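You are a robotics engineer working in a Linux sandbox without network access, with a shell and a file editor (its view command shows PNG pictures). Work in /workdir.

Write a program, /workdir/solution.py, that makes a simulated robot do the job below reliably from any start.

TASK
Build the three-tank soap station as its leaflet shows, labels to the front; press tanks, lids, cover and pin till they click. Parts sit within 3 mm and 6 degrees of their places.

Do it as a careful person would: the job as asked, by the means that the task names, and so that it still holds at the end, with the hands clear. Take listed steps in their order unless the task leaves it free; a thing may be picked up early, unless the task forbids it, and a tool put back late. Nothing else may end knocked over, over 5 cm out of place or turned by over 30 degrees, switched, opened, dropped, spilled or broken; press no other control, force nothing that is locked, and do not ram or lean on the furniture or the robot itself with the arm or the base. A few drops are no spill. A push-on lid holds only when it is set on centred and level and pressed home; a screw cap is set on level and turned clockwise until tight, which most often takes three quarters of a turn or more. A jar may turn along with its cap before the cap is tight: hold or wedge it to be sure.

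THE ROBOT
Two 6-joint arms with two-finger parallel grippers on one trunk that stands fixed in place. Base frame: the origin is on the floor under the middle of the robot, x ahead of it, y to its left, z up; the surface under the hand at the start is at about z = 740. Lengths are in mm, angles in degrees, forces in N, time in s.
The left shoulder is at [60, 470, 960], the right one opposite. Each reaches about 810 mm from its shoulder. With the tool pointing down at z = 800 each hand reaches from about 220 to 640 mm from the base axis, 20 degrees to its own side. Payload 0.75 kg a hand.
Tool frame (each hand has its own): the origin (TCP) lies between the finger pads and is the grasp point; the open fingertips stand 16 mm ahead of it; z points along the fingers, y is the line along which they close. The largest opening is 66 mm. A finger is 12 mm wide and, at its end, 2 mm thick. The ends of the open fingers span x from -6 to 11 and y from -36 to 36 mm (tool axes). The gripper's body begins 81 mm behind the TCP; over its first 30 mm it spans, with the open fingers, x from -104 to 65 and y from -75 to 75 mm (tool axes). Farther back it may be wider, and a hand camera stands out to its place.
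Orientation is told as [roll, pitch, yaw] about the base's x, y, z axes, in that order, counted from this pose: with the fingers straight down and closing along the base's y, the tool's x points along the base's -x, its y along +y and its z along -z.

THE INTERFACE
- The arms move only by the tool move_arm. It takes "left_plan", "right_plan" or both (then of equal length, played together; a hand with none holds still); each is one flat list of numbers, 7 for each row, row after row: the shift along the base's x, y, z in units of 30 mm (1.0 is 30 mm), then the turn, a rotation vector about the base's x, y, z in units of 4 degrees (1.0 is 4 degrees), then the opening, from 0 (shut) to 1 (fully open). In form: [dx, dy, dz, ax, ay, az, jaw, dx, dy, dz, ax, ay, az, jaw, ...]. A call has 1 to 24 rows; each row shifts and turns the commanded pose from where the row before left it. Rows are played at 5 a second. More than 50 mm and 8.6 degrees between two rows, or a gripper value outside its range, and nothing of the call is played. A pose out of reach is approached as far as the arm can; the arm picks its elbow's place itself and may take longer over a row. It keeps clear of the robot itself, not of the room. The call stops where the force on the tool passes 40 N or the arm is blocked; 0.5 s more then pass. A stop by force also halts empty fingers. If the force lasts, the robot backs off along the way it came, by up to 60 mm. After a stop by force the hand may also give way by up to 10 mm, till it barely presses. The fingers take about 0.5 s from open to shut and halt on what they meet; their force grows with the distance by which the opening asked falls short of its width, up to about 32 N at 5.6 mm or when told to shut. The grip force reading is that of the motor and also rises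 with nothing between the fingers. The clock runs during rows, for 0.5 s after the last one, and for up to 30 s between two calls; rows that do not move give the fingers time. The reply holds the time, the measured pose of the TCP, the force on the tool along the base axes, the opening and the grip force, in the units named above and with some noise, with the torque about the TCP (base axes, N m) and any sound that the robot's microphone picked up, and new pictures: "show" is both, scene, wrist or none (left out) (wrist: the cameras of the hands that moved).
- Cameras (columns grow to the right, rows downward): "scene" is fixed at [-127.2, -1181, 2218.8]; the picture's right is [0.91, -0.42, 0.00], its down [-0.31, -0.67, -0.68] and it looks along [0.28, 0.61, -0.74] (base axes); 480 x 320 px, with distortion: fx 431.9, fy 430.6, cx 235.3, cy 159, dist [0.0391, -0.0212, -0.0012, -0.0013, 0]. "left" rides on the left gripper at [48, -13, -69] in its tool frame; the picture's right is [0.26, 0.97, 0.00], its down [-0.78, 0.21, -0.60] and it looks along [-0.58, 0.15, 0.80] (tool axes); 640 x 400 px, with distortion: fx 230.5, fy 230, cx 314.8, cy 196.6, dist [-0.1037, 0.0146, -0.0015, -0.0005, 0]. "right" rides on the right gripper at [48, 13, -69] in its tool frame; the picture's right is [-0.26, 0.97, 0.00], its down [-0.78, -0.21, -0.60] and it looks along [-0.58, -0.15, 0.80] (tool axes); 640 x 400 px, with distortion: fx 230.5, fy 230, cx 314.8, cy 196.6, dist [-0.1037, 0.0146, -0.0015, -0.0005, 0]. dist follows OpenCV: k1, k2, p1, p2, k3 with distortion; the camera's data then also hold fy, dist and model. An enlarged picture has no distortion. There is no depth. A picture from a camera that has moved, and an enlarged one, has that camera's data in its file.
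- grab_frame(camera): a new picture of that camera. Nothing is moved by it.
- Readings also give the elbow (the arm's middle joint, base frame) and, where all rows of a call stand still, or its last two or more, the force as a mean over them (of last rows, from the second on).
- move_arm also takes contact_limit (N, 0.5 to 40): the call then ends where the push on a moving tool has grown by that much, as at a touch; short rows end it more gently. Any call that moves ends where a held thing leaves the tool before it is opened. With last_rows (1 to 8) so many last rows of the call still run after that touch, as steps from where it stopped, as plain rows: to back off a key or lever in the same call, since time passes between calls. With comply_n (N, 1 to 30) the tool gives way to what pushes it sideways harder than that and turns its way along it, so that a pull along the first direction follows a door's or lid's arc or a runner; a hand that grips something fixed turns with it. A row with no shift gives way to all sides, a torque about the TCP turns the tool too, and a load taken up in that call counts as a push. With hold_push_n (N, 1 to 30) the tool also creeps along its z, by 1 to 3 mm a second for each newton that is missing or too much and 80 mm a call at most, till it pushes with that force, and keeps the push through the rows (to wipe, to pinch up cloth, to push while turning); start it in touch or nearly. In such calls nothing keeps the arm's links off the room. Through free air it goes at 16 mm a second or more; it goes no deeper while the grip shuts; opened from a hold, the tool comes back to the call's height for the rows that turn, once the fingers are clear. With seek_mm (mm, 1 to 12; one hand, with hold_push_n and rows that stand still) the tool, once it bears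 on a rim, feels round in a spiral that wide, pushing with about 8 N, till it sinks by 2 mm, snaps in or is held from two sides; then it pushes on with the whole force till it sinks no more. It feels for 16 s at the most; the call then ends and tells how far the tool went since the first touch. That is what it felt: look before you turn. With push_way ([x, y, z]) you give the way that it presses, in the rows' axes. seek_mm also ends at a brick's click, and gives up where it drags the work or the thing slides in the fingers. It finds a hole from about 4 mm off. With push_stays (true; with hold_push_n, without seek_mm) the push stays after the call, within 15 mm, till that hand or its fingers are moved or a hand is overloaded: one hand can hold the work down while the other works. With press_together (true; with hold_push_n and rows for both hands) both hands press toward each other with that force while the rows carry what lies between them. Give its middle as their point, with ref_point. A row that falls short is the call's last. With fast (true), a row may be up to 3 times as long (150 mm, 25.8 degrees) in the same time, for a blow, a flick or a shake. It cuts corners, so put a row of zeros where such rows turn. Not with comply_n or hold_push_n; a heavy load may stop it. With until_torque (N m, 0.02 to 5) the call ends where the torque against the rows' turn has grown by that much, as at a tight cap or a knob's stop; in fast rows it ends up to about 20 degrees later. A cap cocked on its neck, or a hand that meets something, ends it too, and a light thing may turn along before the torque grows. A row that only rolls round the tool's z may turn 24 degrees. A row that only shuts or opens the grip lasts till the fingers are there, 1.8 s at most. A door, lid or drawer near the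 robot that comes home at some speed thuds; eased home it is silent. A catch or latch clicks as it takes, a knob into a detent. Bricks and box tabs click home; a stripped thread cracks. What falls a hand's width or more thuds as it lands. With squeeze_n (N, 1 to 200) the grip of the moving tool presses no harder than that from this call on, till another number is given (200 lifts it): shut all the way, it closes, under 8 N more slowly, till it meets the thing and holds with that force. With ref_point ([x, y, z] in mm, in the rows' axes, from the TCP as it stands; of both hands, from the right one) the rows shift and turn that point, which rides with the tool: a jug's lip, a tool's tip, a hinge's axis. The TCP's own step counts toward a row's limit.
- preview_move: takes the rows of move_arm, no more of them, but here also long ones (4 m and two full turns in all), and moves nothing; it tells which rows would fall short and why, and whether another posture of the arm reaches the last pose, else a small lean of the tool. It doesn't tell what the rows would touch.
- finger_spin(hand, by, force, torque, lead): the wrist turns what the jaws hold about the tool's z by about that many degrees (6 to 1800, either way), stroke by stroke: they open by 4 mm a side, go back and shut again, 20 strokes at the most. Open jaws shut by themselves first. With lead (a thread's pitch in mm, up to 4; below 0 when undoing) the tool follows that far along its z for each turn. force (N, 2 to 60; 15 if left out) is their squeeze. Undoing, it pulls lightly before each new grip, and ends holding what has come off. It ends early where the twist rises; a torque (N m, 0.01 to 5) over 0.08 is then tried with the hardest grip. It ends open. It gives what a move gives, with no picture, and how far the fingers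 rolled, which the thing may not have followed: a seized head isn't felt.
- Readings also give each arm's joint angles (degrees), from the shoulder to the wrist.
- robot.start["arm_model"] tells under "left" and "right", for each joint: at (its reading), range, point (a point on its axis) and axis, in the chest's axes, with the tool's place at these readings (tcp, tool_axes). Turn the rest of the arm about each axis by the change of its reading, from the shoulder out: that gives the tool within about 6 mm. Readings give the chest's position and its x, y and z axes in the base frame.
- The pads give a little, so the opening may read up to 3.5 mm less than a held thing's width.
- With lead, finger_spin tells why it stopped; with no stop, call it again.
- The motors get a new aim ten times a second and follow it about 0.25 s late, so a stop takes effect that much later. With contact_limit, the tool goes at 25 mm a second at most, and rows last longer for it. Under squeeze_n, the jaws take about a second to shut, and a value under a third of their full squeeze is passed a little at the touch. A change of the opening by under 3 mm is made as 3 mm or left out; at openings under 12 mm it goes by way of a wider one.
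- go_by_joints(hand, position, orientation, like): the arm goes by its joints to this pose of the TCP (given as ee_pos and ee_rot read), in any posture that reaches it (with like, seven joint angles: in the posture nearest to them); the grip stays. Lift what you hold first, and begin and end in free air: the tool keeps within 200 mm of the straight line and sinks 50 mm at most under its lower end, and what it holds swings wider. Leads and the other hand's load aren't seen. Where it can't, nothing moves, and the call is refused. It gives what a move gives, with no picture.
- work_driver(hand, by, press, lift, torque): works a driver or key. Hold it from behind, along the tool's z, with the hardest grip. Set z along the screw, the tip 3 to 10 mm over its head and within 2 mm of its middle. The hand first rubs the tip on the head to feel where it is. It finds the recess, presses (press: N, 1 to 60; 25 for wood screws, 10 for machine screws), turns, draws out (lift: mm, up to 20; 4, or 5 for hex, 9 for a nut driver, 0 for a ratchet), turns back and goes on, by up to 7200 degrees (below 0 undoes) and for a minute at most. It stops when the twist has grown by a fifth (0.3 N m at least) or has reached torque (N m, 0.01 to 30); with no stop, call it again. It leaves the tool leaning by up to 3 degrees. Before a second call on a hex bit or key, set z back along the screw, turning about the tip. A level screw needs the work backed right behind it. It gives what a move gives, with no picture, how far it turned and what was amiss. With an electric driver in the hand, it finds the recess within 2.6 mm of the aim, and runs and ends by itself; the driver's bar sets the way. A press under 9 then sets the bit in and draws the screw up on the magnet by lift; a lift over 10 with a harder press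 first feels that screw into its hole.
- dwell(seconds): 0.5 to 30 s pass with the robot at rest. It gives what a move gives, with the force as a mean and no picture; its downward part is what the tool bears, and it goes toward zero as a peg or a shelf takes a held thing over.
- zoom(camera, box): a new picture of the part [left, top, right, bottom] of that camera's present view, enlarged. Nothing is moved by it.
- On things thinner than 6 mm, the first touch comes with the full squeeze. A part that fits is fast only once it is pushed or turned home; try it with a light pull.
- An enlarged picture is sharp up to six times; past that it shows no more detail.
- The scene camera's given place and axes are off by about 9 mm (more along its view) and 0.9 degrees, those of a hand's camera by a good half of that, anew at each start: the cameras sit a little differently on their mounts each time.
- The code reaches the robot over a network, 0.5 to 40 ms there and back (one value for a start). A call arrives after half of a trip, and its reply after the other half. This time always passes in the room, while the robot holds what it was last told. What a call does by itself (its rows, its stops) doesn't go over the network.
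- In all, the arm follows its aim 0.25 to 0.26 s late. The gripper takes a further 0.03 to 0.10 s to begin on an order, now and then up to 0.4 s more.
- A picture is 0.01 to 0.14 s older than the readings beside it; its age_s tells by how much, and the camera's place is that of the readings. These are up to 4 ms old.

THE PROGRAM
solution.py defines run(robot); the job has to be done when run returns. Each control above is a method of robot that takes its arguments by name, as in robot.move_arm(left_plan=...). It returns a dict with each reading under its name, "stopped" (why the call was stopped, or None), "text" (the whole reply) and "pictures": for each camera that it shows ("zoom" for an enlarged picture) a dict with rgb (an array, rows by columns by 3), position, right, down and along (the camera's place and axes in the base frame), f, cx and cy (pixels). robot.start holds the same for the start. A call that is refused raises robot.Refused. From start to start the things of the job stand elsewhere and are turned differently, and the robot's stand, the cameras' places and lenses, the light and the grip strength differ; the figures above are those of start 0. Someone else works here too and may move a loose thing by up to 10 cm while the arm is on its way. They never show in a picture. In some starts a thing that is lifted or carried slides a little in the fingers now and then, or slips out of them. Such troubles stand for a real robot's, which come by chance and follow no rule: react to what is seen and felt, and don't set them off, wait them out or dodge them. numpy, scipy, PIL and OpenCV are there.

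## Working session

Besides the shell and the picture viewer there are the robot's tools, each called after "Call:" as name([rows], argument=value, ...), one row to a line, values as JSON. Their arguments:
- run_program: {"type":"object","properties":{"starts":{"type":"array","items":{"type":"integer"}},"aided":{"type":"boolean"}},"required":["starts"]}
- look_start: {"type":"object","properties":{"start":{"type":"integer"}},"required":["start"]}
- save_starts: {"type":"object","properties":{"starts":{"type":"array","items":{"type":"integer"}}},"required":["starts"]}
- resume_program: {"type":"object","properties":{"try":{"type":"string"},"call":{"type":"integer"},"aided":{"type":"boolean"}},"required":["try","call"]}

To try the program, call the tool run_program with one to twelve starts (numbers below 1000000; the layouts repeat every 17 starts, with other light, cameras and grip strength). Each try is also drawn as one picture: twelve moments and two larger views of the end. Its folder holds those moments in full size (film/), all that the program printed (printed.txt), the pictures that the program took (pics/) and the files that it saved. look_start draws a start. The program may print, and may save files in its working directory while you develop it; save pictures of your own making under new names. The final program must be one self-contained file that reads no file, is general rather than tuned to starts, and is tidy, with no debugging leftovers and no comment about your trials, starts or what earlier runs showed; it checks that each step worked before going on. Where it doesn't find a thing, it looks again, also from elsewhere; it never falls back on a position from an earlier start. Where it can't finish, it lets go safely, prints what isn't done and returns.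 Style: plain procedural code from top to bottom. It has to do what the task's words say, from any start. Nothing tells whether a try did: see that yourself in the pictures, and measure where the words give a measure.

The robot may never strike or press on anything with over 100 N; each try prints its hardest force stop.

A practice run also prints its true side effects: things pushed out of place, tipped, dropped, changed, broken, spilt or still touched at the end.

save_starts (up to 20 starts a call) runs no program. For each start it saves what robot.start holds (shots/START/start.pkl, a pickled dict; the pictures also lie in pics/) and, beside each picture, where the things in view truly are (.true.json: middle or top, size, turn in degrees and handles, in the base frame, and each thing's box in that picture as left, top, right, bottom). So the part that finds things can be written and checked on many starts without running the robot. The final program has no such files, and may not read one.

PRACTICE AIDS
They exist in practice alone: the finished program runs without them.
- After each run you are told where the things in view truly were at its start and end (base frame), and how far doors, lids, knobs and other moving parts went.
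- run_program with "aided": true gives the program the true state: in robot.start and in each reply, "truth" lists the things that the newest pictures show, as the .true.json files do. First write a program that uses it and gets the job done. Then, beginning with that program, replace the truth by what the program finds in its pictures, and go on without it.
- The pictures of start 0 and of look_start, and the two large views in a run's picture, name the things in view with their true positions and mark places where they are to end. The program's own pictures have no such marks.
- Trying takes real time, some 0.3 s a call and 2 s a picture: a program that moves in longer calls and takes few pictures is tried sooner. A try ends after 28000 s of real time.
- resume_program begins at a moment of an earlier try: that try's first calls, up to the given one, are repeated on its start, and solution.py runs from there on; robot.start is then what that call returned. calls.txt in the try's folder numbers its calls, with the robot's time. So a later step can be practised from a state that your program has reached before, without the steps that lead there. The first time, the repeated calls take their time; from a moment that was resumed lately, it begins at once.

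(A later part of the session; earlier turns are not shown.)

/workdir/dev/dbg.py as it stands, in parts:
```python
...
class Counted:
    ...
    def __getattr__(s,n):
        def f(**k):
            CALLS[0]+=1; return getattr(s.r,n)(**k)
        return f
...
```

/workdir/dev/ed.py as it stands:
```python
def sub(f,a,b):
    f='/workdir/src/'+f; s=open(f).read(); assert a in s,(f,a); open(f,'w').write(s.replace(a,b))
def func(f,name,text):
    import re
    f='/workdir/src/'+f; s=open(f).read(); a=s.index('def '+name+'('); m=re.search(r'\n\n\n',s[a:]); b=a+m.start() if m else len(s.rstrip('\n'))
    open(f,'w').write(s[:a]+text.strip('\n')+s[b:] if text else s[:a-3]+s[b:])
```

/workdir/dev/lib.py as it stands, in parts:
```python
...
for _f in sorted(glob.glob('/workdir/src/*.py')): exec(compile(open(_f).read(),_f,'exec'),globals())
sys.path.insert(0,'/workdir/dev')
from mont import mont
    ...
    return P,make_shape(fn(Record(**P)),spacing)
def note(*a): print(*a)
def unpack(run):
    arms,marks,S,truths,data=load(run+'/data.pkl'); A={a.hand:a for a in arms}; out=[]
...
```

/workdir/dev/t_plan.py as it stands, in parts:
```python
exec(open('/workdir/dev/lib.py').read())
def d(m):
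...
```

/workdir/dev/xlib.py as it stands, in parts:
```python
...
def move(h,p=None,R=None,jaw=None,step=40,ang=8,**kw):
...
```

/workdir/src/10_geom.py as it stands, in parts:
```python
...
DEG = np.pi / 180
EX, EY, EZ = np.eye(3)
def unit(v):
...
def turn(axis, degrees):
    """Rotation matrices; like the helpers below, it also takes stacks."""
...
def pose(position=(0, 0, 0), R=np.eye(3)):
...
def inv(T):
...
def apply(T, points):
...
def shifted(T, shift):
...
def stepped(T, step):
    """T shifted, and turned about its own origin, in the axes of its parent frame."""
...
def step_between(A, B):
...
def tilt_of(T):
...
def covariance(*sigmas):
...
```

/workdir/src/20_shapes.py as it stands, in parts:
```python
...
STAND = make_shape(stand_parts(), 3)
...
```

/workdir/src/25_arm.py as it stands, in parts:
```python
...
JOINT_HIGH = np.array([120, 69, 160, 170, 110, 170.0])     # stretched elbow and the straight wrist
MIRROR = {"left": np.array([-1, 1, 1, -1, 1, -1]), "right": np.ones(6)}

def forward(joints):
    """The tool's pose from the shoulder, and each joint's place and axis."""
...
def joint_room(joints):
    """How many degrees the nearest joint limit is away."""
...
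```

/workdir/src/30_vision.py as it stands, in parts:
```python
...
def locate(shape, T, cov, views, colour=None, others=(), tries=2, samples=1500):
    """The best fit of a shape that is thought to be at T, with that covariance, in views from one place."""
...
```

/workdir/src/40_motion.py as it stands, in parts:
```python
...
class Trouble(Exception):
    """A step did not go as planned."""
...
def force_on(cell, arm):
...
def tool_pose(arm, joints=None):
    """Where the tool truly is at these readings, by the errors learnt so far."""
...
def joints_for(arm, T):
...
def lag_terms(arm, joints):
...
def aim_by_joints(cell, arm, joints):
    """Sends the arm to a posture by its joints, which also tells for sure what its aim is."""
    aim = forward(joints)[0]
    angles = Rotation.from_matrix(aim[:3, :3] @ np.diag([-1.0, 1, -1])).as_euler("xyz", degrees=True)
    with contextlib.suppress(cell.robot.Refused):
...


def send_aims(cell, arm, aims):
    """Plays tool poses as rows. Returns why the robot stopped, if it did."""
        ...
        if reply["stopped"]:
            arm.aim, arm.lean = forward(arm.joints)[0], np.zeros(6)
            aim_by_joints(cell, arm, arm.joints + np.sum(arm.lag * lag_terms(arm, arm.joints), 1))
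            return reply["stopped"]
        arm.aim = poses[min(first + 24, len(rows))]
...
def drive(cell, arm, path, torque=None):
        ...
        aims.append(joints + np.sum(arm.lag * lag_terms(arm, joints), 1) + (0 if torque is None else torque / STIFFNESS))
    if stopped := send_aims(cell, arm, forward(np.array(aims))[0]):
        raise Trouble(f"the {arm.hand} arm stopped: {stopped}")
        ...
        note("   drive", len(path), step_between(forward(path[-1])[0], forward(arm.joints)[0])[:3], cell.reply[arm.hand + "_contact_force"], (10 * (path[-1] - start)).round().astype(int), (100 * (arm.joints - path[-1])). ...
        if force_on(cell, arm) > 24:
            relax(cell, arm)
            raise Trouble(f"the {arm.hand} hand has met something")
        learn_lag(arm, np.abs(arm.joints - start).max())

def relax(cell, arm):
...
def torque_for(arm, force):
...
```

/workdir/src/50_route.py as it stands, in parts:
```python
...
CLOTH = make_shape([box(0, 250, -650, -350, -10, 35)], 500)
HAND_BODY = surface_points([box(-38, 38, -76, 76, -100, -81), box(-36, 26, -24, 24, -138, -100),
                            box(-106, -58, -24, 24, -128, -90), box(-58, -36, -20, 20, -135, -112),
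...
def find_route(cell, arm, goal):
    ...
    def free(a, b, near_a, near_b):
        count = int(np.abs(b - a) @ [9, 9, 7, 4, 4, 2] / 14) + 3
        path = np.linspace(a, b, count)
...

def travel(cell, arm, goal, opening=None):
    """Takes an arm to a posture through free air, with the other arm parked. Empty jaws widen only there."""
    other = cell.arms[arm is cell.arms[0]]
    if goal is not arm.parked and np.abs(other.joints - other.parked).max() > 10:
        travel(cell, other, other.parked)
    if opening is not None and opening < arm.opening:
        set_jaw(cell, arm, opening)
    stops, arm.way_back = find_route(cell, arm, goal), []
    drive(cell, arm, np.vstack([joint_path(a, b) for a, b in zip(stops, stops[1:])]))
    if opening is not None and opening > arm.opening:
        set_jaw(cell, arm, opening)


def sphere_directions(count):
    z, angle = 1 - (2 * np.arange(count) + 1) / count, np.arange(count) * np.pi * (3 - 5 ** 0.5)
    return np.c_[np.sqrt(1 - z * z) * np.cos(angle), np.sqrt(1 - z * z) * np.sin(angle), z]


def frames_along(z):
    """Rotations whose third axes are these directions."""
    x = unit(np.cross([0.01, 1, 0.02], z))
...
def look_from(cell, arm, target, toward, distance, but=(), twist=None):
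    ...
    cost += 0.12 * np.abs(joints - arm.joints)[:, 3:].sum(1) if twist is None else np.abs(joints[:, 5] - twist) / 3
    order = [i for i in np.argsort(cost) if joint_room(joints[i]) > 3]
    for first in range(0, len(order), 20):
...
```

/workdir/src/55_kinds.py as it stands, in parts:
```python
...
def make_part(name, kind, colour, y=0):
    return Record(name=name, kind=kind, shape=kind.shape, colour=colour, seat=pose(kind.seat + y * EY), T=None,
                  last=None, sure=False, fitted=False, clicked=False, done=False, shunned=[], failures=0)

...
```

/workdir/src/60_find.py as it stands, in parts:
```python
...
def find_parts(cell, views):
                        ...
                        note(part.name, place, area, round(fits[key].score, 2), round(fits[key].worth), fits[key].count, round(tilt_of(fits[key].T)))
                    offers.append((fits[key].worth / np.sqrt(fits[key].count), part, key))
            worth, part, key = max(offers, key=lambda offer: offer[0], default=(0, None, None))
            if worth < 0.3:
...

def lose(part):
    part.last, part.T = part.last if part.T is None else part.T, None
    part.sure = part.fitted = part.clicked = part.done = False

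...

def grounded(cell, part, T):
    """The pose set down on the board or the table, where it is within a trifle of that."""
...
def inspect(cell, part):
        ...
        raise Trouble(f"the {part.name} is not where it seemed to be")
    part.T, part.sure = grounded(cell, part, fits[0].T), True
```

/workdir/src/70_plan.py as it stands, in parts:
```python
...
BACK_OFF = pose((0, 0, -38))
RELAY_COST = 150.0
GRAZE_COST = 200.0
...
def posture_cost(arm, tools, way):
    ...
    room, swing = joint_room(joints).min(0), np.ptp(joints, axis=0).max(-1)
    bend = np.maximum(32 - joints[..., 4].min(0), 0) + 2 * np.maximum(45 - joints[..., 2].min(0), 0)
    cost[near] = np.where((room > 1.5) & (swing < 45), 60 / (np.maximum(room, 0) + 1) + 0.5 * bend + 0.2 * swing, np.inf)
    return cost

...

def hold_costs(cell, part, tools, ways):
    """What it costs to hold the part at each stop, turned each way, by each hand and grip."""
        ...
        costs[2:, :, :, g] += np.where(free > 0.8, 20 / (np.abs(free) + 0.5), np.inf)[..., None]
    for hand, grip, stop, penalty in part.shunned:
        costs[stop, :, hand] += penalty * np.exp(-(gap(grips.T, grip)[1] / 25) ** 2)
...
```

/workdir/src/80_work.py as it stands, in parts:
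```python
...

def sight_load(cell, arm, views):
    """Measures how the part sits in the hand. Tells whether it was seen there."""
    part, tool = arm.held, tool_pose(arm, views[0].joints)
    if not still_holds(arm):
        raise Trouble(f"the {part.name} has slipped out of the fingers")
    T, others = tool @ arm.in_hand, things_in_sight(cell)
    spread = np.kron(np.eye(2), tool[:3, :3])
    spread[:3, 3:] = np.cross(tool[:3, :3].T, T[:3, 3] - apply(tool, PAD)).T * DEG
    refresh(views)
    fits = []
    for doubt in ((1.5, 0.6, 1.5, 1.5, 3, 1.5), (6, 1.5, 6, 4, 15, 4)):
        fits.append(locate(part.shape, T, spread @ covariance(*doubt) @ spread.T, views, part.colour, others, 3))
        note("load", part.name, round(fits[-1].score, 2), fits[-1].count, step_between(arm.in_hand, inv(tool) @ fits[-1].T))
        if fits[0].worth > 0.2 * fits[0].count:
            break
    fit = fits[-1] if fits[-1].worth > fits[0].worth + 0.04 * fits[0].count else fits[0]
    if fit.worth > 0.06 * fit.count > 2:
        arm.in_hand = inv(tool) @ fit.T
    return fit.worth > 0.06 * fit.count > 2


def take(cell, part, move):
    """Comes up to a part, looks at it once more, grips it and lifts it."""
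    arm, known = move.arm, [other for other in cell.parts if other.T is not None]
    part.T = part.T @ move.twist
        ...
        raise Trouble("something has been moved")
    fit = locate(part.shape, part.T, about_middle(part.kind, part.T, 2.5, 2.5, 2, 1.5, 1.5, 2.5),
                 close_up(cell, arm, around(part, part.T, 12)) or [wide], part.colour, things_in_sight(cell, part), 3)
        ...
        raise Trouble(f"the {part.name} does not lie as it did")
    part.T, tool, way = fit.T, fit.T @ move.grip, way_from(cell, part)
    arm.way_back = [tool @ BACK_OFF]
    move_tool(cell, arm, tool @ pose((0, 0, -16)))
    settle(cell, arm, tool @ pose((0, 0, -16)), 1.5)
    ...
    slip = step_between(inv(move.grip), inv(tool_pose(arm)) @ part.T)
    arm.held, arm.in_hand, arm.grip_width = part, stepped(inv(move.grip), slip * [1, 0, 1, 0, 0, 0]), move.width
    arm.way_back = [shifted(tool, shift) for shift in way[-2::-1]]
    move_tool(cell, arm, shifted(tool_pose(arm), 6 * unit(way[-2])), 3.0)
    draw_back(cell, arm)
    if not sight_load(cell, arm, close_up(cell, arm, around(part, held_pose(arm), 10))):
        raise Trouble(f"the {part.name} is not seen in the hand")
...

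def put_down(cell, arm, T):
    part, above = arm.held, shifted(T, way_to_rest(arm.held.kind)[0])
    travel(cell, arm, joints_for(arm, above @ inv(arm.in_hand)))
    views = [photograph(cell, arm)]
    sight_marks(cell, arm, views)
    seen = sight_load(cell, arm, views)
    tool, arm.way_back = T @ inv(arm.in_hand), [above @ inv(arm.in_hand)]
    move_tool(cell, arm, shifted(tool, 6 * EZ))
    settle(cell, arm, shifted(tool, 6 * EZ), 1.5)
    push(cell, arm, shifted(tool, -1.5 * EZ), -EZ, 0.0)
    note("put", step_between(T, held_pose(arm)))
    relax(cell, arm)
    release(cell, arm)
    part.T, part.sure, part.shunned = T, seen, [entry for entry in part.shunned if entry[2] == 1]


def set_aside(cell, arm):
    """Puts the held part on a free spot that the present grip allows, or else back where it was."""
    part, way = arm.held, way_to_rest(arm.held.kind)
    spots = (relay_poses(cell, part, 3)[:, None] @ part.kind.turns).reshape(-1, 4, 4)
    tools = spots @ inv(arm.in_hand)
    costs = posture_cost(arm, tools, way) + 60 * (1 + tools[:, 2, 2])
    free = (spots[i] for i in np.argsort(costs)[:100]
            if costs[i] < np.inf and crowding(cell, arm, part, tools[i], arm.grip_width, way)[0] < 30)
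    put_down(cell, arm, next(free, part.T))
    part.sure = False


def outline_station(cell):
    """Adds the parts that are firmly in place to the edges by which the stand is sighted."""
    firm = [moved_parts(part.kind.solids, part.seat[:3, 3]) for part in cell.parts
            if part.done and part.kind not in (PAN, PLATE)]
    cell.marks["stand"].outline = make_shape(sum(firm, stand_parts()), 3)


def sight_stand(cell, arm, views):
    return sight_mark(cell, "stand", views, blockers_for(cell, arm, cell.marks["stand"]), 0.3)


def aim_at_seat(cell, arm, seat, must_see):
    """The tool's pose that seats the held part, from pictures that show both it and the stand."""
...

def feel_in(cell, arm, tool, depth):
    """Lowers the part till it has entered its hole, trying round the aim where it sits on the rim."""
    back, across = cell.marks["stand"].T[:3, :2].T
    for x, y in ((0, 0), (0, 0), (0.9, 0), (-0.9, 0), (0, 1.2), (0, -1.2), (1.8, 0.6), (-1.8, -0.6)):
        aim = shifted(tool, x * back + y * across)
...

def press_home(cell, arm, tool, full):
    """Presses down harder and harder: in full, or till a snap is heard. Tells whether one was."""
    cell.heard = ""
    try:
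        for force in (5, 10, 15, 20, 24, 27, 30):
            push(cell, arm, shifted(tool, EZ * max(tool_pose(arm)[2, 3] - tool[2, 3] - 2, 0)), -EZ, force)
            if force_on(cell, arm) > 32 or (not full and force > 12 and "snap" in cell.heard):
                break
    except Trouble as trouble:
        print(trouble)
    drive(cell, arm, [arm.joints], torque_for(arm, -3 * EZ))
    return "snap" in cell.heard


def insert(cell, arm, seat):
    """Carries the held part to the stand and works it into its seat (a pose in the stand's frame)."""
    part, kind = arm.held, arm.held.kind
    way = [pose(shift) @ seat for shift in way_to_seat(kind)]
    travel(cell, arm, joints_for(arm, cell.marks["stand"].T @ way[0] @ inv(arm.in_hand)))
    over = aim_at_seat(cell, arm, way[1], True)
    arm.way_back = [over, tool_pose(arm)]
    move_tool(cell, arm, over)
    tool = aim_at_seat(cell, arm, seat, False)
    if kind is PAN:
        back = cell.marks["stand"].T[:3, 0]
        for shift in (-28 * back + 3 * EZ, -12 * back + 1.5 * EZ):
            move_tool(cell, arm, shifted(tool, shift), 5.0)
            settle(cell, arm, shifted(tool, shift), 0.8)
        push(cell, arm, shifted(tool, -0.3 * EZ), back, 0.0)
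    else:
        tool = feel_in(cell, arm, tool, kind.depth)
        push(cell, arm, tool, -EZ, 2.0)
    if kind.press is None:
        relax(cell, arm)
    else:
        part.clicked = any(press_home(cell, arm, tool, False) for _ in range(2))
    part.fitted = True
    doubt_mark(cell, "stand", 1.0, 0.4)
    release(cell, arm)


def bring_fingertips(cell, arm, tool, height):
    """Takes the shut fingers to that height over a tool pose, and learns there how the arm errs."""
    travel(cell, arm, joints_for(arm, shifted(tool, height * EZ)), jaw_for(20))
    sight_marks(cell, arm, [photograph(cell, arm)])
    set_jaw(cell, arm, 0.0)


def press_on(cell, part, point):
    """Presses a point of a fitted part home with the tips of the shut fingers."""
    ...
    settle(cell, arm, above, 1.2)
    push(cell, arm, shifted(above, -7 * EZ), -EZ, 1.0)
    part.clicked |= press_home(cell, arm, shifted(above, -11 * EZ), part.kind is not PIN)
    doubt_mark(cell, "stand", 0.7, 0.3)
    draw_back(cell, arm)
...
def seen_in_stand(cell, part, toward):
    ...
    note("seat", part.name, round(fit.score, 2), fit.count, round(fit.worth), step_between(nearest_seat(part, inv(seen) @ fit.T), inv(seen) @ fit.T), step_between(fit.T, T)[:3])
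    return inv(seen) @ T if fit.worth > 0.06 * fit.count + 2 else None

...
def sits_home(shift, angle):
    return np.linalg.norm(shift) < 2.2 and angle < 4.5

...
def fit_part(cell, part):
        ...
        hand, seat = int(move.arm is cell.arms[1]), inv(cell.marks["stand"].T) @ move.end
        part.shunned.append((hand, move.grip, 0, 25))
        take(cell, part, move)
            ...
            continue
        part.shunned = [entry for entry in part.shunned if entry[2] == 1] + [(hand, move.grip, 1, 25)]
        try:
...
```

```bash
cd /workdir && cat > /tmp/e2.py <<'EOF'
import sys; sys.path.insert(0,'/workdir/dev')
from ed import *
sub('25_arm.py','MIRROR =','AIM_LOW, AIM_HIGH = np.array([(-174, -103, 16, -174, 4, -174), (174, 69.8, 176, 174, 125, 174)])\nMIRROR =')
sub('40_motion.py','''            arm.aim, arm.lean = forward(arm.joints)[0], np.zeros(6)
            aim_by_joints(cell, arm, arm.joints + np.sum(arm.lag * lag_terms(arm, arm.joints), 1))
''','''            aim_anew(cell, arm)
''')
sub('40_motion.py','def send_aims(','''def aim_anew(cell, arm):
    """Aims the arm at where it stands, after a move that was cut short."""
    arm.aim, arm.lean = forward(arm.joints)[0], np.zeros(6)
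    aim_by_joints(cell, arm, arm.joints + np.sum(arm.lag * lag_terms(arm, arm.joints), 1))


def send_aims(''')
sub('40_motion.py','    aim = forward(joints)[0]\n    angles','    aim = forward(np.clip(joints, AIM_LOW, AIM_HIGH))[0]\n    angles')
sub('40_motion.py','forward(np.array(aims))[0]','forward(np.clip(aims, AIM_LOW, AIM_HIGH))[0]')
sub('40_motion.py','''        if force_on(cell, arm) > 24:
            relax(cell, arm)
            raise Trouble(f"the {arm.hand} hand has met something")
''','''        if force_on(cell, arm) > 24 or np.abs(arm.joints - path[-1]).max() > 4:
            aim_anew(cell, arm)
            raise Trouble(f"the {arm.hand} arm is held up")
''')
# travel
func('50_route.py','travel','''
def travel(cell, arm, goal, opening=None):
    """Takes an arm to a posture through free air, with the other arm parked. It halts short of the goal to
    learn its lag there. Empty jaws widen only at the goal."""
    other = cell.arms[arm is cell.arms[0]]
    if goal is not arm.parked and np.abs(other.joints - other.parked).max() > 10:
        travel(cell, other, other.parked)
    if opening is not None and opening < arm.opening:
        set_jaw(cell, arm, opening)
    stops, arm.way_back = find_route(cell, arm, goal), []
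    last_leg = np.abs(goal - stops[-2]) @ SWEEP
    halt = goal + (stops[-2] - goal) * min(100 / max(last_leg, 1), 1)
    if goal is not arm.parked and np.abs(halt - arm.joints) @ SWEEP > 100:
        stops[-1:] = [halt] * int(last_leg > 100)
        drive(cell, arm, np.vstack([joint_path(a, b) for a, b in zip(stops, stops[1:])]))
        stops = [halt, goal]
    drive(cell, arm, np.vstack([joint_path(a, b) for a, b in zip(stops, stops[1:])]))
    if opening is not None and opening > arm.opening:
        set_jaw(cell, arm, opening)
''')
sub('50_route.py','count = int(np.abs(b - a) @ [9, 9, 7, 4, 4, 2] / 14) + 3','count = int(np.abs(b - a) @ SWEEP / 14) + 3')
sub('50_route.py','HAND_BODY =','SWEEP = np.array([9, 9, 7, 4, 4, 2])        # about how far (mm) a degree of each joint moves the hand\nHAND_BODY =')
sub('50_route.py','if joint_room(joints[i]) > 3]','if joint_room(joints[i]) > 3 and joints[i, 2] > 34]')
# plan
sub('70_plan.py','''    bend = np.maximum(32 - joints[..., 4].min(0), 0) + 2 * np.maximum(45 - joints[..., 2].min(0), 0)
    cost[near] = np.where((room > 1.5) & (swing < 45), 60 / (np.maximum(room, 0) + 1) + 0.5 * bend + 0.2 * swing, np.inf)
''','''    stretch = np.sum(np.maximum([50, 34] - joints[..., [2, 4]].min(0), 0) ** 2, -1)
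    cost[near] = np.where((room > 1.5) & (swing < 45), 60 / (np.maximum(room, 0) + 1) + 0.3 * stretch + 0.2 * swing, np.inf)
''')
sub('70_plan.py','def hold_costs(','''def view_cost(cell, arm, tools):
    """How poorly the camera sees the stand from these tool poses."""
    stand = cell.marks["stand"]
    local = apply(inv(tools @ arm.camera), apply(stand.T, STAND.points[::25]))
    share = np.all(np.abs(local[..., :2]) < local[..., 2:] * [1.3, 0.8], -1).mean(-1)
    return 1000 * np.maximum(0.25 - share, 0)


def hold_costs(''')
sub('70_plan.py','''    for hand, grip, stop, penalty in part.shunned:''','''    for hand, arm in enumerate(cell.arms):
        costs[1, :, hand] += view_cost(cell, arm, shifted(tools[1], ways[1][0]))
    upward = 1 + tools[..., 2, :3] @ GAZE
    upward[1] *= 2.25
    costs += 20 * upward[:, :, None]
    for hand, grip, stop, penalty in part.shunned:''')
sub('70_plan.py','RELAY_COST =','GAZE = np.array([-0.49, 0, 0.87])        # from the camera to the pads, in the tool\'s frame\nRELAY_COST =')
# grounded
func('60_find.py','grounded','''
def grounded(part, T):
    """The pose set down flat on the board or the table, where it is within a trifle of that."""
    ups = (part.kind.rests[:, None] @ part.kind.turns)[..., 2, :3].reshape(-1, 3) @ T[:3, :3].T
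    lean = np.cross(ups[ups[:, 2].argmax()], EZ) / DEG
    if ups[:, 2].max() > np.cos(2.5 * DEG):
        middle = pose(apply(T, part.shape.centre))
        T = middle @ pose(R=turn(lean, 1)) @ inv(middle) @ T
    lowest = apply(T, part.shape.corners)[:, 2].min()
    level = BOARD_Z if lowest > (BOARD_Z + TABLE_Z) / 2 else TABLE_Z
    return shifted(T, EZ * (level - lowest) * (-5 < lowest - level < 1.5))
''')
sub('60_find.py','grounded(cell, part, fits[0].T)','grounded(part, fits[0].T)')
EOF
python3 /tmp/e2.py; grep -h "load" runs/01[5-9]_start0/log.txt runs/021_start{1,3,16}/log.txt | cut -c1-110 | head -150
```

```text
64 load drip pan 0.46 488 [-0.2 -0.4 -0.7 -0.   0.7  0.1]
68 load drip pan 0.41 977 [0.2 0.3 0.1 0.4 0.2 0.3]
71 load drip pan 0.44 975 [-0.1  0.   0.  -0.   0.  -0. ]
98 load soap pump 0.55 101 [-0.2 -0.1  0.8  0.2 -0.6  0.2]
102 load soap pump 0.54 199 [ 0.  -0.4 -0.1  0.1 -0.1  0.5]
105 load soap pump 0.52 198 [-0.3  0.5  0.1 -0.3 -0.2 -0.4]
139 load lotion pump 0.43 101 [-0.3  1.   0.2 -0.9  0.3 -0.7]
143 load lotion pump 0.58 214 [ 0.3 -1.  -0.5  0.5 -0.   0.9]
146 load lotion pump 0.53 211 [-0.5  0.6  0.2 -0.1 -0.3 -0.6]
179 load gel pump 0.49 197 [-0.4  0.3 -0.2 -0.3  0.2  0. ]
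183 load gel pump 0.44 394 [-0.   0.1  0.6 -0.3  0.1 -0.1]
186 load gel pump 0.41 393 [-0.1  0.   0.  -0.4  0.1 -0.6]
218 load green push plate 0.45 161 [-0.8  0.2 -0.2  0.1  0.5  0.3]
221 load green push plate 0.57 161 [-0.3  0.   0.7 -0.1 -0.2 -0.5]
239 load green push plate 0.57 158 [-2.3  0.2 -0.4 -0.2 -0.3 -0.2]
244 load green push plate 0.39 308 [ 0.3 -0.   0.1  0.4  0.3  0.7]
247 load green push plate 0.32 318 [-0.4  0.1  0.3 -0.5 -0.5 -0.4]
280 load orange push plate 0.35 161 [-0.4  0.2  0.6  0.1  0.5 -0.3]
284 load orange push plate 0.42 322 [ 0.5 -0.  -0.7 -0.2 -0.1  0.4]
287 load orange push plate 0.49 320 [ 0.  -0.   0.9  0.1  3.1 -0.5]
347 load blue push plate 0.48 161 [-1.   0.5  0.5 -0.4  0.5 -0. ]
350 load blue push plate 0.59 161 [-0.  -0.4  0.4  0.9 -1.   0.9]
370 load blue push plate 0.53 157 [-0.6  0.3 -0.6 -0.4 -0.8  0.3]
373 load blue push plate 0.47 314 [ 0.3 -0.2  0.2  0.1  1.4  0.4]
376 load blue push plate 0.48 314 [ 0.3  0.   0.1 -0.1  0.9 -0.3]
411 load soap tank 0.54 557 [-1.1  1.   0.5 -0.6  0.1 -0.5]
415 load soap tank 0.5 557 [ 0.2 -0.1  0.2 -0.   0.2  0. ]
438 load soap tank 0.45 394 [ 0.5  0.2 -1.5 -0.2  0.   0.1]
442 load soap tank 0.46 752 [ 0.7  0.7 -1.2 -0.6  0.8 -0.2]
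445 load soap tank 0.45 748 [ 0.4  0.4 -0.4 -0.5  0.1 -0.3]
478 load lotion tank 0.5 420 [-0.2 -0.1 -0.1  0.1 -0.   0. ]
482 load lotion tank 0.48 840 [ 0.1 -0.3  0.   0.1 -0.   0.1]
485 load lotion tank 0.43 840 [ 0.   0.2 -0.  -0.1  0.  -0. ]
522 load gel tank 0.52 539 [ 0.6  0.7 -0.4 -0.3  0.3  0.2]
526 load gel tank 0.46 1007 [-0.1 -0.1  0.   0.1 -0.   0.3]
529 load gel tank 0.37 576 [-0.8 -0.5  0.5  0.2 -0.5 -0.3]
565 load soap lid 0.43 206 [ 0.   0.1 -0.4 -0.1 -0.6 -0.3]
569 load soap lid 0.38 414 [-0.  -0.2  0.3  0.1  0.1 -0.1]
572 load soap lid 0.35 409 [-0.   0.3 -0.3 -0.4 -1.  -0.3]
606 load lotion lid 0.72 132 [ 0.2  0.3  0.1 -0.6  0.3 -0.4]
610 load lotion lid 0.58 264 [-0.  -0.2  0.4  0.5  0.3  0.3]
613 load lotion lid 0.63 264 [ 0.1 -0.  -0.1  0.2  0.3  0.1]
623 load lotion lid 0.73 132 [ 0.3  0.3  0.2 -0.7  0.1  0. ]
627 load lotion lid 0.56 264 [-0.1 -0.3  0.5  0.7  0.   0.4]
630 load lotion lid 0.54 264 [ 0.1  0.1 -0.2  0.   0.5 -0. ]
677 load gel lid 0.48 169 [-0.3  0.3 -0.1 -0.5  0.1  0.1]
680 load gel lid 0.61 264 [-0.4 -0.2  1.   0.9 -2.2  0.3]
683 load gel lid 0.52 264 [ 0.   0.2 -0.6 -0.3  0.1  0.1]
725 load top cover 0.76 306 [-0.3  0.3  0.3 -0.3  0.4 -0.2]
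729 load top cover 0.58 626 [ 0.1  0.  -0.   0.  -0.1 -0. ]
724 load top cover 0.77 294 [ 0.   0.2  0.4 -0.1  0.3 -0.1]
728 load top cover 0.67 602 [-0.  -0.   0.1  0.   0.   0.1]
731 load top cover 0.62 598 [ 0.2 -0.1  0.2  0.1  0.3  0.1]
779 load lock pin 0.32 149 [ 1.6  0.3  0.7 -3.4  0.1 -0.5]
779 load lock pin 0.33 150 [ 1.6  0.3  0.7 -4.2  0.2 -0.6]
784 load lock pin 0.33 291 [-0.2 -0.2  0.7 -0.8 -1.9 -0.6]
784 load lock pin 0.33 295 [-0.2 -0.2  0.7 -1.1 -1.9 -0.7]
787 load lock pin 0.34 286 [ 0.2  0.  -0.4  0.7  0.3 -0.2]
787 load lock pin 0.34 286 [ 0.2  0.1 -0.5  1.2  0.3 -0.1]
144 load drip pan 0.46 451 [ 0.4 -0.   0.7  0.4 -0.2 -0.1]
146 load drip pan 0.53 345 [ 0.4 -0.4  1.2  1.2  0.5  0.4]
100 load drip pan 0.52 540 [ 0.3  0.5 -0.2 -0.3 -1.3 -0.5]
104 load drip pan 0.48 1037 [-0.7  0.1 -0.2 -0.1 -0.4  0.3]
114 load drip pan 0.34 1370 [-3.9 -1.4  3.5  0.4 -4.2 -1.2]
114 load drip pan 0.44 1355 [-2.4 -1.3  4.6 -0.2 -5.3 -0.2]
119 load drip pan 0.41 622 [0.3 0.6 0.1 0.6 0.1 0. ]
119 load drip pan 0.41 622 [0.4 0.7 0.1 0.8 0.2 0.1]
142 load drip pan 0.56 554 [-0.  -0.2 -1.2  0.8  0.6  0.2]
147 load drip pan 0.45 1154 [ 3.1  0.2  3.5 -0.6  4.9 -0.2]
150 load drip pan 0.53 1152 [-0.1  0.  -0.2 -0.1 -0.2 -0. ]
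181 load lotion pump 0.62 218 [-0.2  0.1  0.1  0.1  0.1 -0.3]
185 load lotion pump 0.48 216 [-0.  -0.4  0.3 -0.2  0.2  0.4]
211 load lotion pump 0.66 198 [ 1.4  0.1  0.7 -0.9 -0.1 -0.4]
215 load lotion pump 0.51 369 [-0.1 -0.1  0.5 -0.7 -0.3 -0.4]
218 load lotion pump 0.46 373 [0.  0.1 0.2 1.1 0.1 0.6]
253 load soap pump 0.61 198 [-0.8 -0.6 -0.2  0.5  0.1 -0.8]
258 load soap pump 0.52 396 [ 0.   0.2  0.2 -0.8  0.1 -0.2]
261 load soap pump 0.53 395 [-0.  -0.   0.1 -1.3 -0.  -0.7]
293 load gel pump 0.61 215 [-1.   0.2  1.  -0.3  0.2 -0. ]
297 load gel pump 0.42 428 [-0.1 -0.1  0.2 -0.2 -0.1 -0.3]
297 load gel pump 0.42 423 [-0.1 -0.1  0.1 -1.9 -0.1 -2.3]
300 load gel pump 0.4 427 [-0.1  0.1  0.2 -0.4  0.1 -0.1]
300 load gel pump 0.4 424 [-0.1  0.2  0.2 -2.   0.1 -1.9]
330 load orange push plate 0.43 147 [-1.6 -0.2  1.4 -0.3 -3.1 -0.1]
334 load orange push plate 0.43 296 [-2.4  0.4  0.8  0.1 -1.5  0.3]
337 load orange push plate 0.33 297 [-0.1 -0.1  0.1  0.  -0.1  0. ]
337 load orange push plate 0.34 298 [-0.1 -0.   0.1 -0.1 -0.1 -0. ]
374 load green push plate 0.72 106 [-0.8 -0.  -0.   0.3  0.9  0.1]
378 load green push plate 0.59 212 [ 4.7 -0.1 -1.1  0.1  7.5  0. ]
381 load green push plate 0.54 198 [ 0.7  0.2 -0.6 -2.5  5.4 -0.3]
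435 load green push plate 0.68 198 [ 0.1  0.4 -0.6 -0.7  0.1  0.1]
438 load green push plate 0.51 196 [-0.2 -0.1 -0.2 -0.4  1.3 -0.1]
482 load green push plate 0.73 98 [ 0.3  0.2 -0.5 -0.  -0.1  0.2]
487 load green push plate 0.74 98 [-0.  -0.   0.   0.2 -0.2  0.1]
491 load green push plate 0.73 98 [ 0.  -0.  -0.   0.1  0.1  0. ]
496 load green push plate 0.73 98 [-0.   0.   0.  -0.2  0.1 -0.1]
500 load green push plate 0.73 98 [-0.   0.   0.  -0.  -0.2  0. ]
504 load green push plate 0.73 98 [ 0.  -0.  -0.   0.1  0.2 -0. ]
509 load green push plate 0.73 98 [-0.   0.  -0.  -0.1 -0.  -0. ]
513 load green push plate 0.74 98 [-0.   0.   0.   0.1 -0.1  0.1]
517 load green push plate 0.73 98 [-0.  -0.   0.  -0.2  0.1 -0.1]
521 load green push plate 0.74 98 [ 0.  -0.  -0.   0.1  0.   0.1]
525 load green push plate 0.73 98 [-0.  -0.  -0.  -0.1  0.1 -0.1]
529 load green push plate 0.68 98 [ 0.  -0.  -0.   0.4 -0.2  0.2]
533 load green push plate 0.74 98 [-0.   0.   0.  -0.1 -0.  -0.1]
537 load green push plate 0.73 98 [ 0.  -0.  -0.  -0.1  0.1 -0.1]
541 load green push plate 0.74 98 [ 0.  -0.   0.   0.1 -0.   0.1]
545 load green push plate 0.73 98 [ 0.  -0.  -0.   0.   0.1 -0. ]
549 load green push plate 0.74 98 [-0.   0.   0.  -0.1 -0.2 -0. ]
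553 load green push plate 0.69 98 [-0.   0.   0.   0.  -0.1  0. ]
557 load green push plate 0.73 98 [ 0.  -0.  -0.  -0.2  0.3 -0.1]
561 load green push plate 0.68 99 [ 0.   0.   0.1  0.4 -0.8  0.3]
569 load green push plate 0.73 98 [-0.  -0.  -0.  -0.1  0.5 -0.1]
573 load green push plate 0.73 98 [-0.  -0.  -0.  -0.2  0.3 -0.2]
577 load green push plate 0.74 98 [ 0.   0.  -0.   0.1 -0.2  0.1]
581 load green push plate 0.74 98 [ 0.  -0.  -0.   0.1  0.   0. ]
585 load green push plate 0.75 98 [-0.  -0.   0.  -0.   0.1 -0. ]
589 load green push plate 0.74 98 [-0.   0.   0.   0.  -0.1 -0. ]
593 load green push plate 0.74 98 [ 0.   0.   0.  -0.1  0.1 -0.1]
131 load drip pan 0.59 396 [-1.1 -0.6 -0.7 -3.  -0.6  0.5]
134 load drip pan 0.5 347 [ 0.2 -0.4 -0.2 -0.9 -0.1  0.1]
```

```bash
cd /workdir && cat > /tmp/e3.py <<'EOF'
import sys; sys.path.insert(0,'/workdir/dev')
from ed import *
W='80_work.py'
func(W,'sight_load','''
def sight_load(cell, arm, views):
    """Measures how the part sits in the hand: about as it was gripped, unless it has plainly slid.
    Tells whether it was seen there."""
    part, tool = arm.held, tool_pose(arm, views[0].joints)
    if not still_holds(arm):
        raise Trouble(f"the {part.name} has slipped out of the fingers")
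    T, others = tool @ arm.gripped, things_in_sight(cell)
    spread = np.kron(np.eye(2), tool[:3, :3])
    spread[:3, 3:] = np.cross(tool[:3, :3].T, T[:3, 3] - apply(tool, PAD)).T * DEG
    refresh(views)
    firm, slid = (locate(part.shape, T, spread @ covariance(*doubt) @ spread.T, views, part.colour, others, 3)
                  for doubt in ((1.3, 0.5, 1.3, 0.8, 1.3, 0.8), (6, 1.2, 6, 3, 14, 3)))
    has_slid = slid.worth > max(firm.worth, 0) + 0.06 * slid.count + 2
    note("load", part.name, round(firm.score, 2), firm.count, step_between(arm.gripped, inv(tool) @ firm.T), round(slid.score, 2), step_between(arm.gripped, inv(tool) @ slid.T), "SLID" * int(has_slid))
    fit = slid if has_slid else firm
    if fit.worth < 0.06 * fit.count or fit.count < 30:
        return False
    arm.in_hand = inv(tool) @ fit.T
    note_truth(cell, part, held_pose(arm))
    if has_slid:
        arm.gripped = arm.in_hand
    return True
''')
sub(W,'''    part.T, tool, way = fit.T, fit.T @ move.grip, way_from(cell, part)
''','''    part.T, tool, way = fit.T, fit.T @ move.grip, way_from(cell, part)
    note_truth(cell, part, part.T)
''')
sub(W,'about_middle(part.kind, part.T, 2.5, 2.5, 2, 1.5, 1.5, 2.5)','about_middle(part.kind, part.T, 2.5, 2.5, 2, 1, 1, 2.5)')
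sub(W,'''    arm.held, arm.in_hand, arm.grip_width = part, stepped(inv(move.grip), slip * [1, 0, 1, 0, 0, 0]), move.width
    arm.way_back = [shifted(tool, shift) for shift in way[-2::-1]]
    move_tool(cell, arm, shifted(tool_pose(arm), 6 * unit(way[-2])), 3.0)
    draw_back(cell, arm)
''','''    arm.held, arm.grip_width = part, move.width
    arm.in_hand = arm.gripped = stepped(inv(move.grip), slip * [1, 0, 1, 0, 0, 0])
    out, upright = unit(way[-2]), part.kind is PUMP and tilt_of(part.T) < 30
    if not slide(cell, arm, shifted(tool_pose(arm), (28 if upright else 7) * out), out):
        release(cell, arm)
        raise Trouble(f"the {part.name} sticks")
    arm.way_back = [shifted(tool, shift) for shift in way[-2::-1]]
    draw_back(cell, arm)
''')
sub(W,'def feel_in(','''def slide(cell, arm, tool, way):
    """Works the tool along a way to a pose, in short pushes that get harder where it sticks.
    Tells whether it got there."""
    forces = [1.0, 3.0, 6.0, 10.0]
    while (left := step_between(tool_pose(arm), tool)[:3] @ way) > 3 and forces:
        stride = min(left, 8)
        if push(cell, arm, shifted(tool, (stride - left) * way), way, forces[0]) > stride - 2.5:
            del forces[0]
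    return left <= 3


def feel_in(''')
sub(W,'(0, 1.2), (0, -1.2), (1.8, 0.6), (-1.8, -0.6)):','(0, 1.2), (0, -1.2), (1.8, 0.6), (-1.8, -0.6), (2.7, -0.6), (-2.7, 0.6)):')
func(W,'put_down','''
def put_down(cell, arm, T):
    """Sets the held part down in a pose, or as near to it as the hand can get."""
    part, above = arm.held, shifted(T, way_to_rest(arm.held.kind)[0])
    travel(cell, arm, joints_for(arm, above @ inv(arm.in_hand)))
    views = [photograph(cell, arm)]
    sight_marks(cell, arm, views)
    seen = sight_load(cell, arm, views)
    tool, arm.way_back = T @ inv(arm.in_hand), [above @ inv(arm.in_hand)]
    if not suits(cell, arm, tool, way_to_rest(part.kind)):
        arm.way_back = []
        raise Trouble(f"the {part.name} has slid too far to be put down there")
    move_tool(cell, arm, shifted(tool, 6 * EZ))
    settle(cell, arm, shifted(tool, 6 * EZ), 1.5)
    push(cell, arm, shifted(tool, -1.5 * EZ), -EZ, 1.0)
    note("put", step_between(T, held_pose(arm)))
    relax(cell, arm)
    release(cell, arm)
    part.T, part.sure, part.shunned = T, seen, [entry for entry in part.shunned if entry[2] == 1]
''')
sub(W,'''def put_down(cell, arm, T):
    """Sets the held part down in a pose, or as near to it as the hand can get."""
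''','''def suits(cell, arm, tool, way):
    """Whether the hand can bring its load along a way to a pose, now that it is known how it sits."""
    joints = joints_for(arm, passes(tool, way))
    return (joint_room(joints).min() > -1 and np.ptp(joints, axis=0).max() < 60
            and arm_clearance(arm, joints, obstacles_of(cell), jaw_for(arm.grip_width - 3)).min() > -2.5)


def put_down(cell, arm, T):
''')
func(W,'set_aside','''
def set_aside(cell, arm):
    """Puts the held part on a free spot: flat if the present grip allows that, else aslant."""
    part, way = arm.held, way_to_rest(arm.held.kind)
    flat = (relay_poses(cell, part, 3)[:, None] @ part.kind.turns).reshape(-1, 4, 4)
    along = (flat @ inv(arm.in_hand))[:, :3, 2]
    for slant in (0, 15, 30, 50, 90):
        angles = np.minimum(np.arccos(np.clip(-along[:, 2], -1, 1)) / DEG, slant)
        spots = pose(flat[:, :3, 3], turn(unit(np.cross(along, -EZ)), angles) @ flat[:, :3, :3])
        spots = shifted(spots, np.outer(BOARD_Z - apply(spots, part.shape.corners)[..., 2].min(1), EZ))
        tools = spots @ inv(arm.in_hand)
        costs = posture_cost(arm, tools, way) + 60 * (1 + tools[:, 2, 2])
        for i in np.argsort(costs)[:80]:
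            if costs[i] < np.inf and crowding(cell, arm, part, tools[i], arm.grip_width, way)[0] < 30:
                put_down(cell, arm, spots[i])
                part.sure = False
                return
    raise Trouble(f"there is no place to put the {part.name}")
''')
sub(W,'blockers_for(cell, arm, cell.marks["stand"]), 0.3)','blockers_for(cell, arm, cell.marks["stand"]), least)')
sub(W,'def sight_stand(cell, arm, views):','def sight_stand(cell, arm, views, least=0.28):')
func(W,'aim_at_seat','''
def aim_at_seat(cell, arm, seat, first):
    """The tool's pose that seats the held part, from pictures that show both it and the stand."""
    part, wide, before = arm.held, photograph(cell, arm), arm.in_hand
    near = np.vstack([around(part, held_pose(arm), 15), around(part, cell.marks["stand"].T @ seat, 15)])
    views = [wide] + close_up(cell, arm, near)
    stand, seen = sight_stand(cell, arm, views, 0.28 if first else 0.22), sight_load(cell, arm, views)
    if stand is None:
        raise Trouble("the stand is not seen where it was")
    if first and not seen:
        raise Trouble(f"the {part.name} is not seen in the hand")
    if not first and not same_pose(part.kind, before, arm.in_hand, 5, 6):
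        raise Trouble(f"the {part.name} has been knocked")
    tool = stand @ seat @ inv(arm.in_hand)
    if first and not suits(cell, arm, tool, way_to_seat(part.kind) @ stand[:3, :3].T):
        raise Trouble(f"the {part.name} has slid too far to be fitted")
    return tool
''')
func(W,'press_home','''
def press_home(cell, arm, tool, full):
    """Presses down harder and harder: in full, or till a snap is heard."""
    try:
        for force in (5, 10, 15, 20, 24, 27, 30):
            push(cell, arm, shifted(tool, EZ * max(tool_pose(arm)[2, 3] - tool[2, 3] - 2, 0)), -EZ, force)
            if force_on(cell, arm) > 32 or (not full and force > 12 and "snap" in cell.heard):
                break
    except Trouble as trouble:
        print(trouble)
    drive(cell, arm, [arm.joints], torque_for(arm, -3 * EZ))
''')
func(W,'insert','''
def insert(cell, arm, seat):
    """Carries the held part to the stand and works it into its seat (a pose in the stand's frame)."""
    part, kind = arm.held, arm.held.kind
    way = way_to_seat(kind) @ cell.marks["stand"].T[:3, :3].T
    tool = cell.marks["stand"].T @ seat @ inv(arm.in_hand)
    if not suits(cell, arm, tool, way):
        raise Trouble(f"this grip does not bring the {part.name} to its seat")
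    travel(cell, arm, joints_for(arm, shifted(tool, way[0])))
    tool = aim_at_seat(cell, arm, seat, True)
    settle(cell, arm, shifted(tool, way[0]), 4.0, 2)
    arm.way_back = [shifted(tool, way[1]), shifted(tool, way[0])]
    move_tool(cell, arm, shifted(tool, way[1]))
    tool, cell.heard = aim_at_seat(cell, arm, seat, False), ""
    if kind is PAN:
        back = cell.marks["stand"].T[:3, 0]
        for shift in (-28 * back + 3 * EZ, -12 * back + 1.5 * EZ):
            move_tool(cell, arm, shifted(tool, shift), 5.0)
            settle(cell, arm, shifted(tool, shift), 0.8)
        push(cell, arm, shifted(tool, -0.3 * EZ), back, 0.0)
    else:
        tool = feel_in(cell, arm, tool, kind.depth)
        if kind.press is None and not slide(cell, arm, tool, -EZ):
            raise Trouble(f"the {part.name} sticks halfway")
        push(cell, arm, tool, -EZ, 2.0)
    if kind.press is None:
        relax(cell, arm)
    else:
        press_home(cell, arm, tool, False)
        if "snap" not in cell.heard:
            press_home(cell, arm, tool, False)
    part.fitted, part.clicked = True, "snap" in cell.heard
    doubt_mark(cell, "stand", 1.0, 0.4)
    release(cell, arm)
''')
sub(W,'''    push(cell, arm, shifted(above, -7 * EZ), -EZ, 1.0)
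    part.clicked |= press_home(cell, arm, shifted(above, -11 * EZ), part.kind is not PIN)
''','''    cell.heard = ""
    push(cell, arm, shifted(above, -7 * EZ), -EZ, 1.0)
    press_home(cell, arm, shifted(above, -11 * EZ), part.kind is not PIN)
    part.clicked |= "snap" in cell.heard
''')
sub(W,'np.linalg.norm(shift) < 2.2 and angle < 4.5','np.linalg.norm(shift) < 2.4 and angle < 5.5')
sub(W,'''    return inv(seen) @ T if fit.worth''','''    note_truth(cell, part, cell.marks["stand"].T @ inv(seen) @ T)
    return inv(seen) @ T if fit.worth''')
EOF
python3 /tmp/e3.py
cat >> dev/dbg.py <<'EOF'
TRUTH=[None]
def note_truth(cell,part,T):
    th=TRUTH[0]
    if not th: return
    c=apply(T,part.shape.centre); name='pump unit' if part.kind is PUMP else part.name
    m=[t for t in th if t['name']==name]
    if not m: return
    t=min(m,key=lambda t:np.linalg.norm(c-t['centre']))
    s=[t for t in th if t['name']=='tank stand']
    if s: TRUTH.append(np.array(s[0]['centre'])-[0,0,100])
    off=cell.marks['stand'].T[:3,3]-TRUTH[-1] if len(TRUTH)>1 else 0
    yaw=np.arctan2(T[1,1],T[0,1])/DEG-180
    note('  truth',part.name,c-t['centre']-off,'tilt',round(tilt_of(T),1),t['tilt'],'yaw',round((yaw-t['yaw']+90)%180-90,1),'off',off)
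EOF
python3 - <<'EOF'
s=open('/workdir/dev/dbg.py').read()
s=s.replace("CALLS[0]+=1; return getattr(s.r,n)(**k)","CALLS[0]+=1; r=getattr(s.r,n)(**k)\n            if n in('zoom','grab_frame'): TRUTH[0]=r.get('truth')\n            return r")
open('/workdir/dev/dbg.py','w').write(s)
s=open('/workdir/dev/lib.py').read()
s=s.replace("def note(*a): print(*a)","def note(*a): print(*a)\ndef note_truth(*a): pass")
open('/workdir/dev/lib.py','w').write(s)
EOF
cat dev/t_plan.py
```

```text
exec(open('/workdir/dev/lib.py').read())
def d(m):
    T=m.end@m.grip; return '%s%d/%d'%(m.arm.hand[0].upper(),m.width,np.arccos(np.clip(-T[2,2],-1,1))/DEG+.5)
for s in map(int,sys.argv[1:]):
    cell=fake_cell(s); out=[]; t0=time.time()
    for kind in (PAN,PUMP,PLATE,TANK,LID,COVER,PIN):
      while todo:=[p for p in cell.parts if p.kind is kind and not p.done and p.T is not None]:
        p=min(todo,key=lambda p:p.failures)
        t=time.time(); m=plan_moves(cell,p)
        if m is None:
            p.failures+=1
            if p.failures==1: continue
            c=plan_clearing(cell,p)
            if c and p.failures<6: c[0].T=c[1].end; out.append('[clear %s %s]'%(c[0].name,d(c[1]))); continue
            n=plan_nudge(cell,p)
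            if n and p.failures<6: p.T=shifted(p.T,n[2]-4*unit(n[2])); out.append('[nudge %s %s tilt %d %.0fs]'%(n[0].hand,n[2].round(),180-tilt_of(n[1]),time.time()-t)); continue
        out.append(p.name.split()[-1]+p.name[0]*(kind in(TANK,LID,PLATE))+('*' if tilt_of(p.T)>45 else '')+':'+('NONE' if m is None else '>'.join(map(d,m)))+('(%.0fs)'%(time.time()-t) if time.time()-t>12 else ''))
        p.T=seat_of(cell,p); p.done=p.fitted=True
    print(s,' '.join(out),'%.0fs'%(time.time()-t0),flush=True)
```

```bash
cd /workdir && cat > /tmp/e4.py <<'EOF'
import sys; sys.path.insert(0,'/workdir/dev')
from ed import *
W='80_work.py'
sub(W,'''        if kind.press is None and not slide(cell, arm, tool, -EZ):
            raise Trouble(f"the {part.name} sticks halfway")
''','''        if kind.press is None:
            slide(cell, arm, tool, -EZ)
''')
sub(W,'part.shunned.append((hand, move.grip, 0, 25))','penalty = 25 + 25 * part.failures\n        part.shunned.append((hand, move.grip, 0, penalty))')
sub(W,'[(hand, move.grip, 1, 25)]','[(hand, move.grip, 1, penalty)]')
sub('55_kinds.py','shunned=[], failures=0)','shunned=[], misses=[], failures=0)')
sub('60_find.py','''                    offers.append((fits[key].worth / np.sqrt(fits[key].count), part, key))
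''','''                    misses = sum(np.linalg.norm(miss - place) < 30 for miss in part.misses)
                    offers.append((fits[key].worth / np.sqrt(fits[key].count) - 0.5 * misses, part, key))
''')
sub('60_find.py','''        lose(part)
        raise Trouble(f"the {part.name} is not where it seemed to be")''','''        lose(part)
        part.misses.append(place)
        raise Trouble(f"the {part.name} is not where it seemed to be")''')
EOF
python3 /tmp/e4.py; export OMP_NUM_THREADS=1 OPENBLAS_NUM_THREADS=1; (timeout 560 python3 dev/t_plan.py 0 1 2 3 4 5 6 7 8 > /tmp/p1.txt 2>&1 &) ; timeout 560 python3 dev/t_plan.py 9 10 11 12 13 14 15 16 > /tmp/p2.txt 2>&1; sleep 5; cat /tmp/p1.txt /tmp/p2.txt
```

```text
0 pan:L29/20 pump:L16/50 pump:L16/40 pump:R16/30 plateo:L44/30 plateg:L44/10>L44/20 plateb:L44/30>R44/20 tankl:R46/30 tanks*:R52/90>R46/30 tankg:R46/30 lidl:R46/30 lids:R46/30 lidg:R46/10 cover:R50/30 pin*:R26/19>R26/60 18s
1 pan:L29/0>R29/10 pump:L16/60 pump:L16/50 pump:R16/40 plateo:L44/50 plateg:R44/30 plateb:L44/20>R44/20 tankl:R46/30 tanks:R2/30 tankg:R46/30 lidl:R46/30 lids:R46/40 lidg:R46/20 cover:R50/40 pin*:R26/100 13s
2 pan:L29/0>R29/10 pump:L16/60 pump:L16/60 pump:L16/37>R16/70 plateo:L44/50 plateg:L44/50 plateb:L44/30>R44/20 tankl:R46/30 tanks*:R52/90>R2/30 tankg:R46/30 lidl:R52/30 lids:R46/40 lidg:R46/20 cover:R50/40 pin*:R26/100 17s
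3 pan:L29/30 pump:L16/50 pump:L16/60 pump*:L20/13>R16/70 plateo:L44/50 plateg:L44/50 plateb:L44/30>R44/20 tanks:R52/30>L46/40 tankg:R46/50 [nudge right [ 42. -25.   0.] tilt 36 27s] tankl*:R52/50>L52/70>L46/40 lidl:R52/50 lids:R46/30>L46/40 lidg:R52/30>R46/40 cover:R20/50 pin*:L26/90 46s
9 pan:L29/0>R29/20 pump:L16/50 pump:L16/60 pump:L16/17>R16/70 plateo:L44/20>R44/30 plateg:L44/20>L44/40 plateb:L44/10>R44/20 tankl*:R52/80>R46/40 tanks:R2/40 tankg:R46/40 lidl:R52/40 lids:R46/30>L46/50 lidg:R52/10>R46/30 cover:R20/40 pin*:R26/60 17s
10 pan:L29/30>L29/20>R29/40 pump:R16/50 pump:R16/30 pump:R16/20 plateo:L44/30>R44/40 plateg:L44/20>R44/40 plateb*:L44/60>R44/20 tankl:R46/30 tanks:R46/30 tankg:R46/30 lidl:R46/30 lids:R46/30 lidg:R46/20 cover:R50/30 pin*:R26/90 9s
11 [clear gel lid R46/10] pan:L2/0>R29/10 pump:L16/50 pump:R16/40 pump:R16/20 plateo:L44/20>R44/30 plateg:L19/30>L44/40 plateb*:L44/60>R44/20 tankl*:R52/10>R52/50>R46/30 tanks*:R52/80>R46/20 tankg:R46/30 lidl:R46/30 lids:R46/30 lidg:R46/10 cover:R50/30 pin*:R26/90 22s
12 [clear green push plate R44/10] pan:L29/20>L29/20>R29/10 pump:R16/50 pump:R16/30 pump:R16/30 plateo:L44/10>R44/0 plateg:R44/40 plateb*:L44/60>R44/20 tankl:R46/30 tanks*:R52/70>R46/30 tankg:R46/30 lidl:R46/20 lids:R46/30 lidg:R46/20 cover:R50/30 pin*:R26/80 11s
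13 pan:L29/10 pump:L16/30 pump:L16/30 pump:L16/30 plateo:L44/30 plateg:L44/30>L44/20 plateb:L44/40 tankl:R46/30 tanks*:R52/90>L46/10 tankg:R46/30 lidl:R46/30 lids:R46/40 lidg:R46/40 cover:R50/30 pin*:L26/100 12s
14 pan:L29/30 pump:L16/60 pump:L16/50 pump:R16/50 plateo:L44/50 plateg:L19/20>L44/20 plateb:L44/10>R44/20 tankl:R46/30 tanks*:R52/90>R2/30 tankg:R46/30 lidl:R46/30 lids:R46/40 lidg:R46/40 cover:R50/40 pin*:L26/90 12s
15 [clear green push plate R44/30] pan:L29/10>R29/10 pump*:L20/3>R16/50 pump:R16/50 pump:R16/30 plateo:L44/10>R44/30 plateg:R44/40 plateb:L44/30>R44/20 tankl:R52/30 tanks:R2/30 tankg:R46/30 lidl:R52/30 lids:R46/40 lidg:R46/20 cover:R50/40 pin*:R26/90 11s
16 pan:L29/30 pump:L16/60 pump:L16/50 pump:L16/27>R16/70 plateo:L44/50 plateg:L19/30>L44/20 plateb*:L44/50>R44/20 tankl:R46/30 tanks:R2/30 tankg:R46/30 lidl:R46/30 lids:R46/40 lidg:R46/50 cover:R50/40 pin*:R26/100 16s
```

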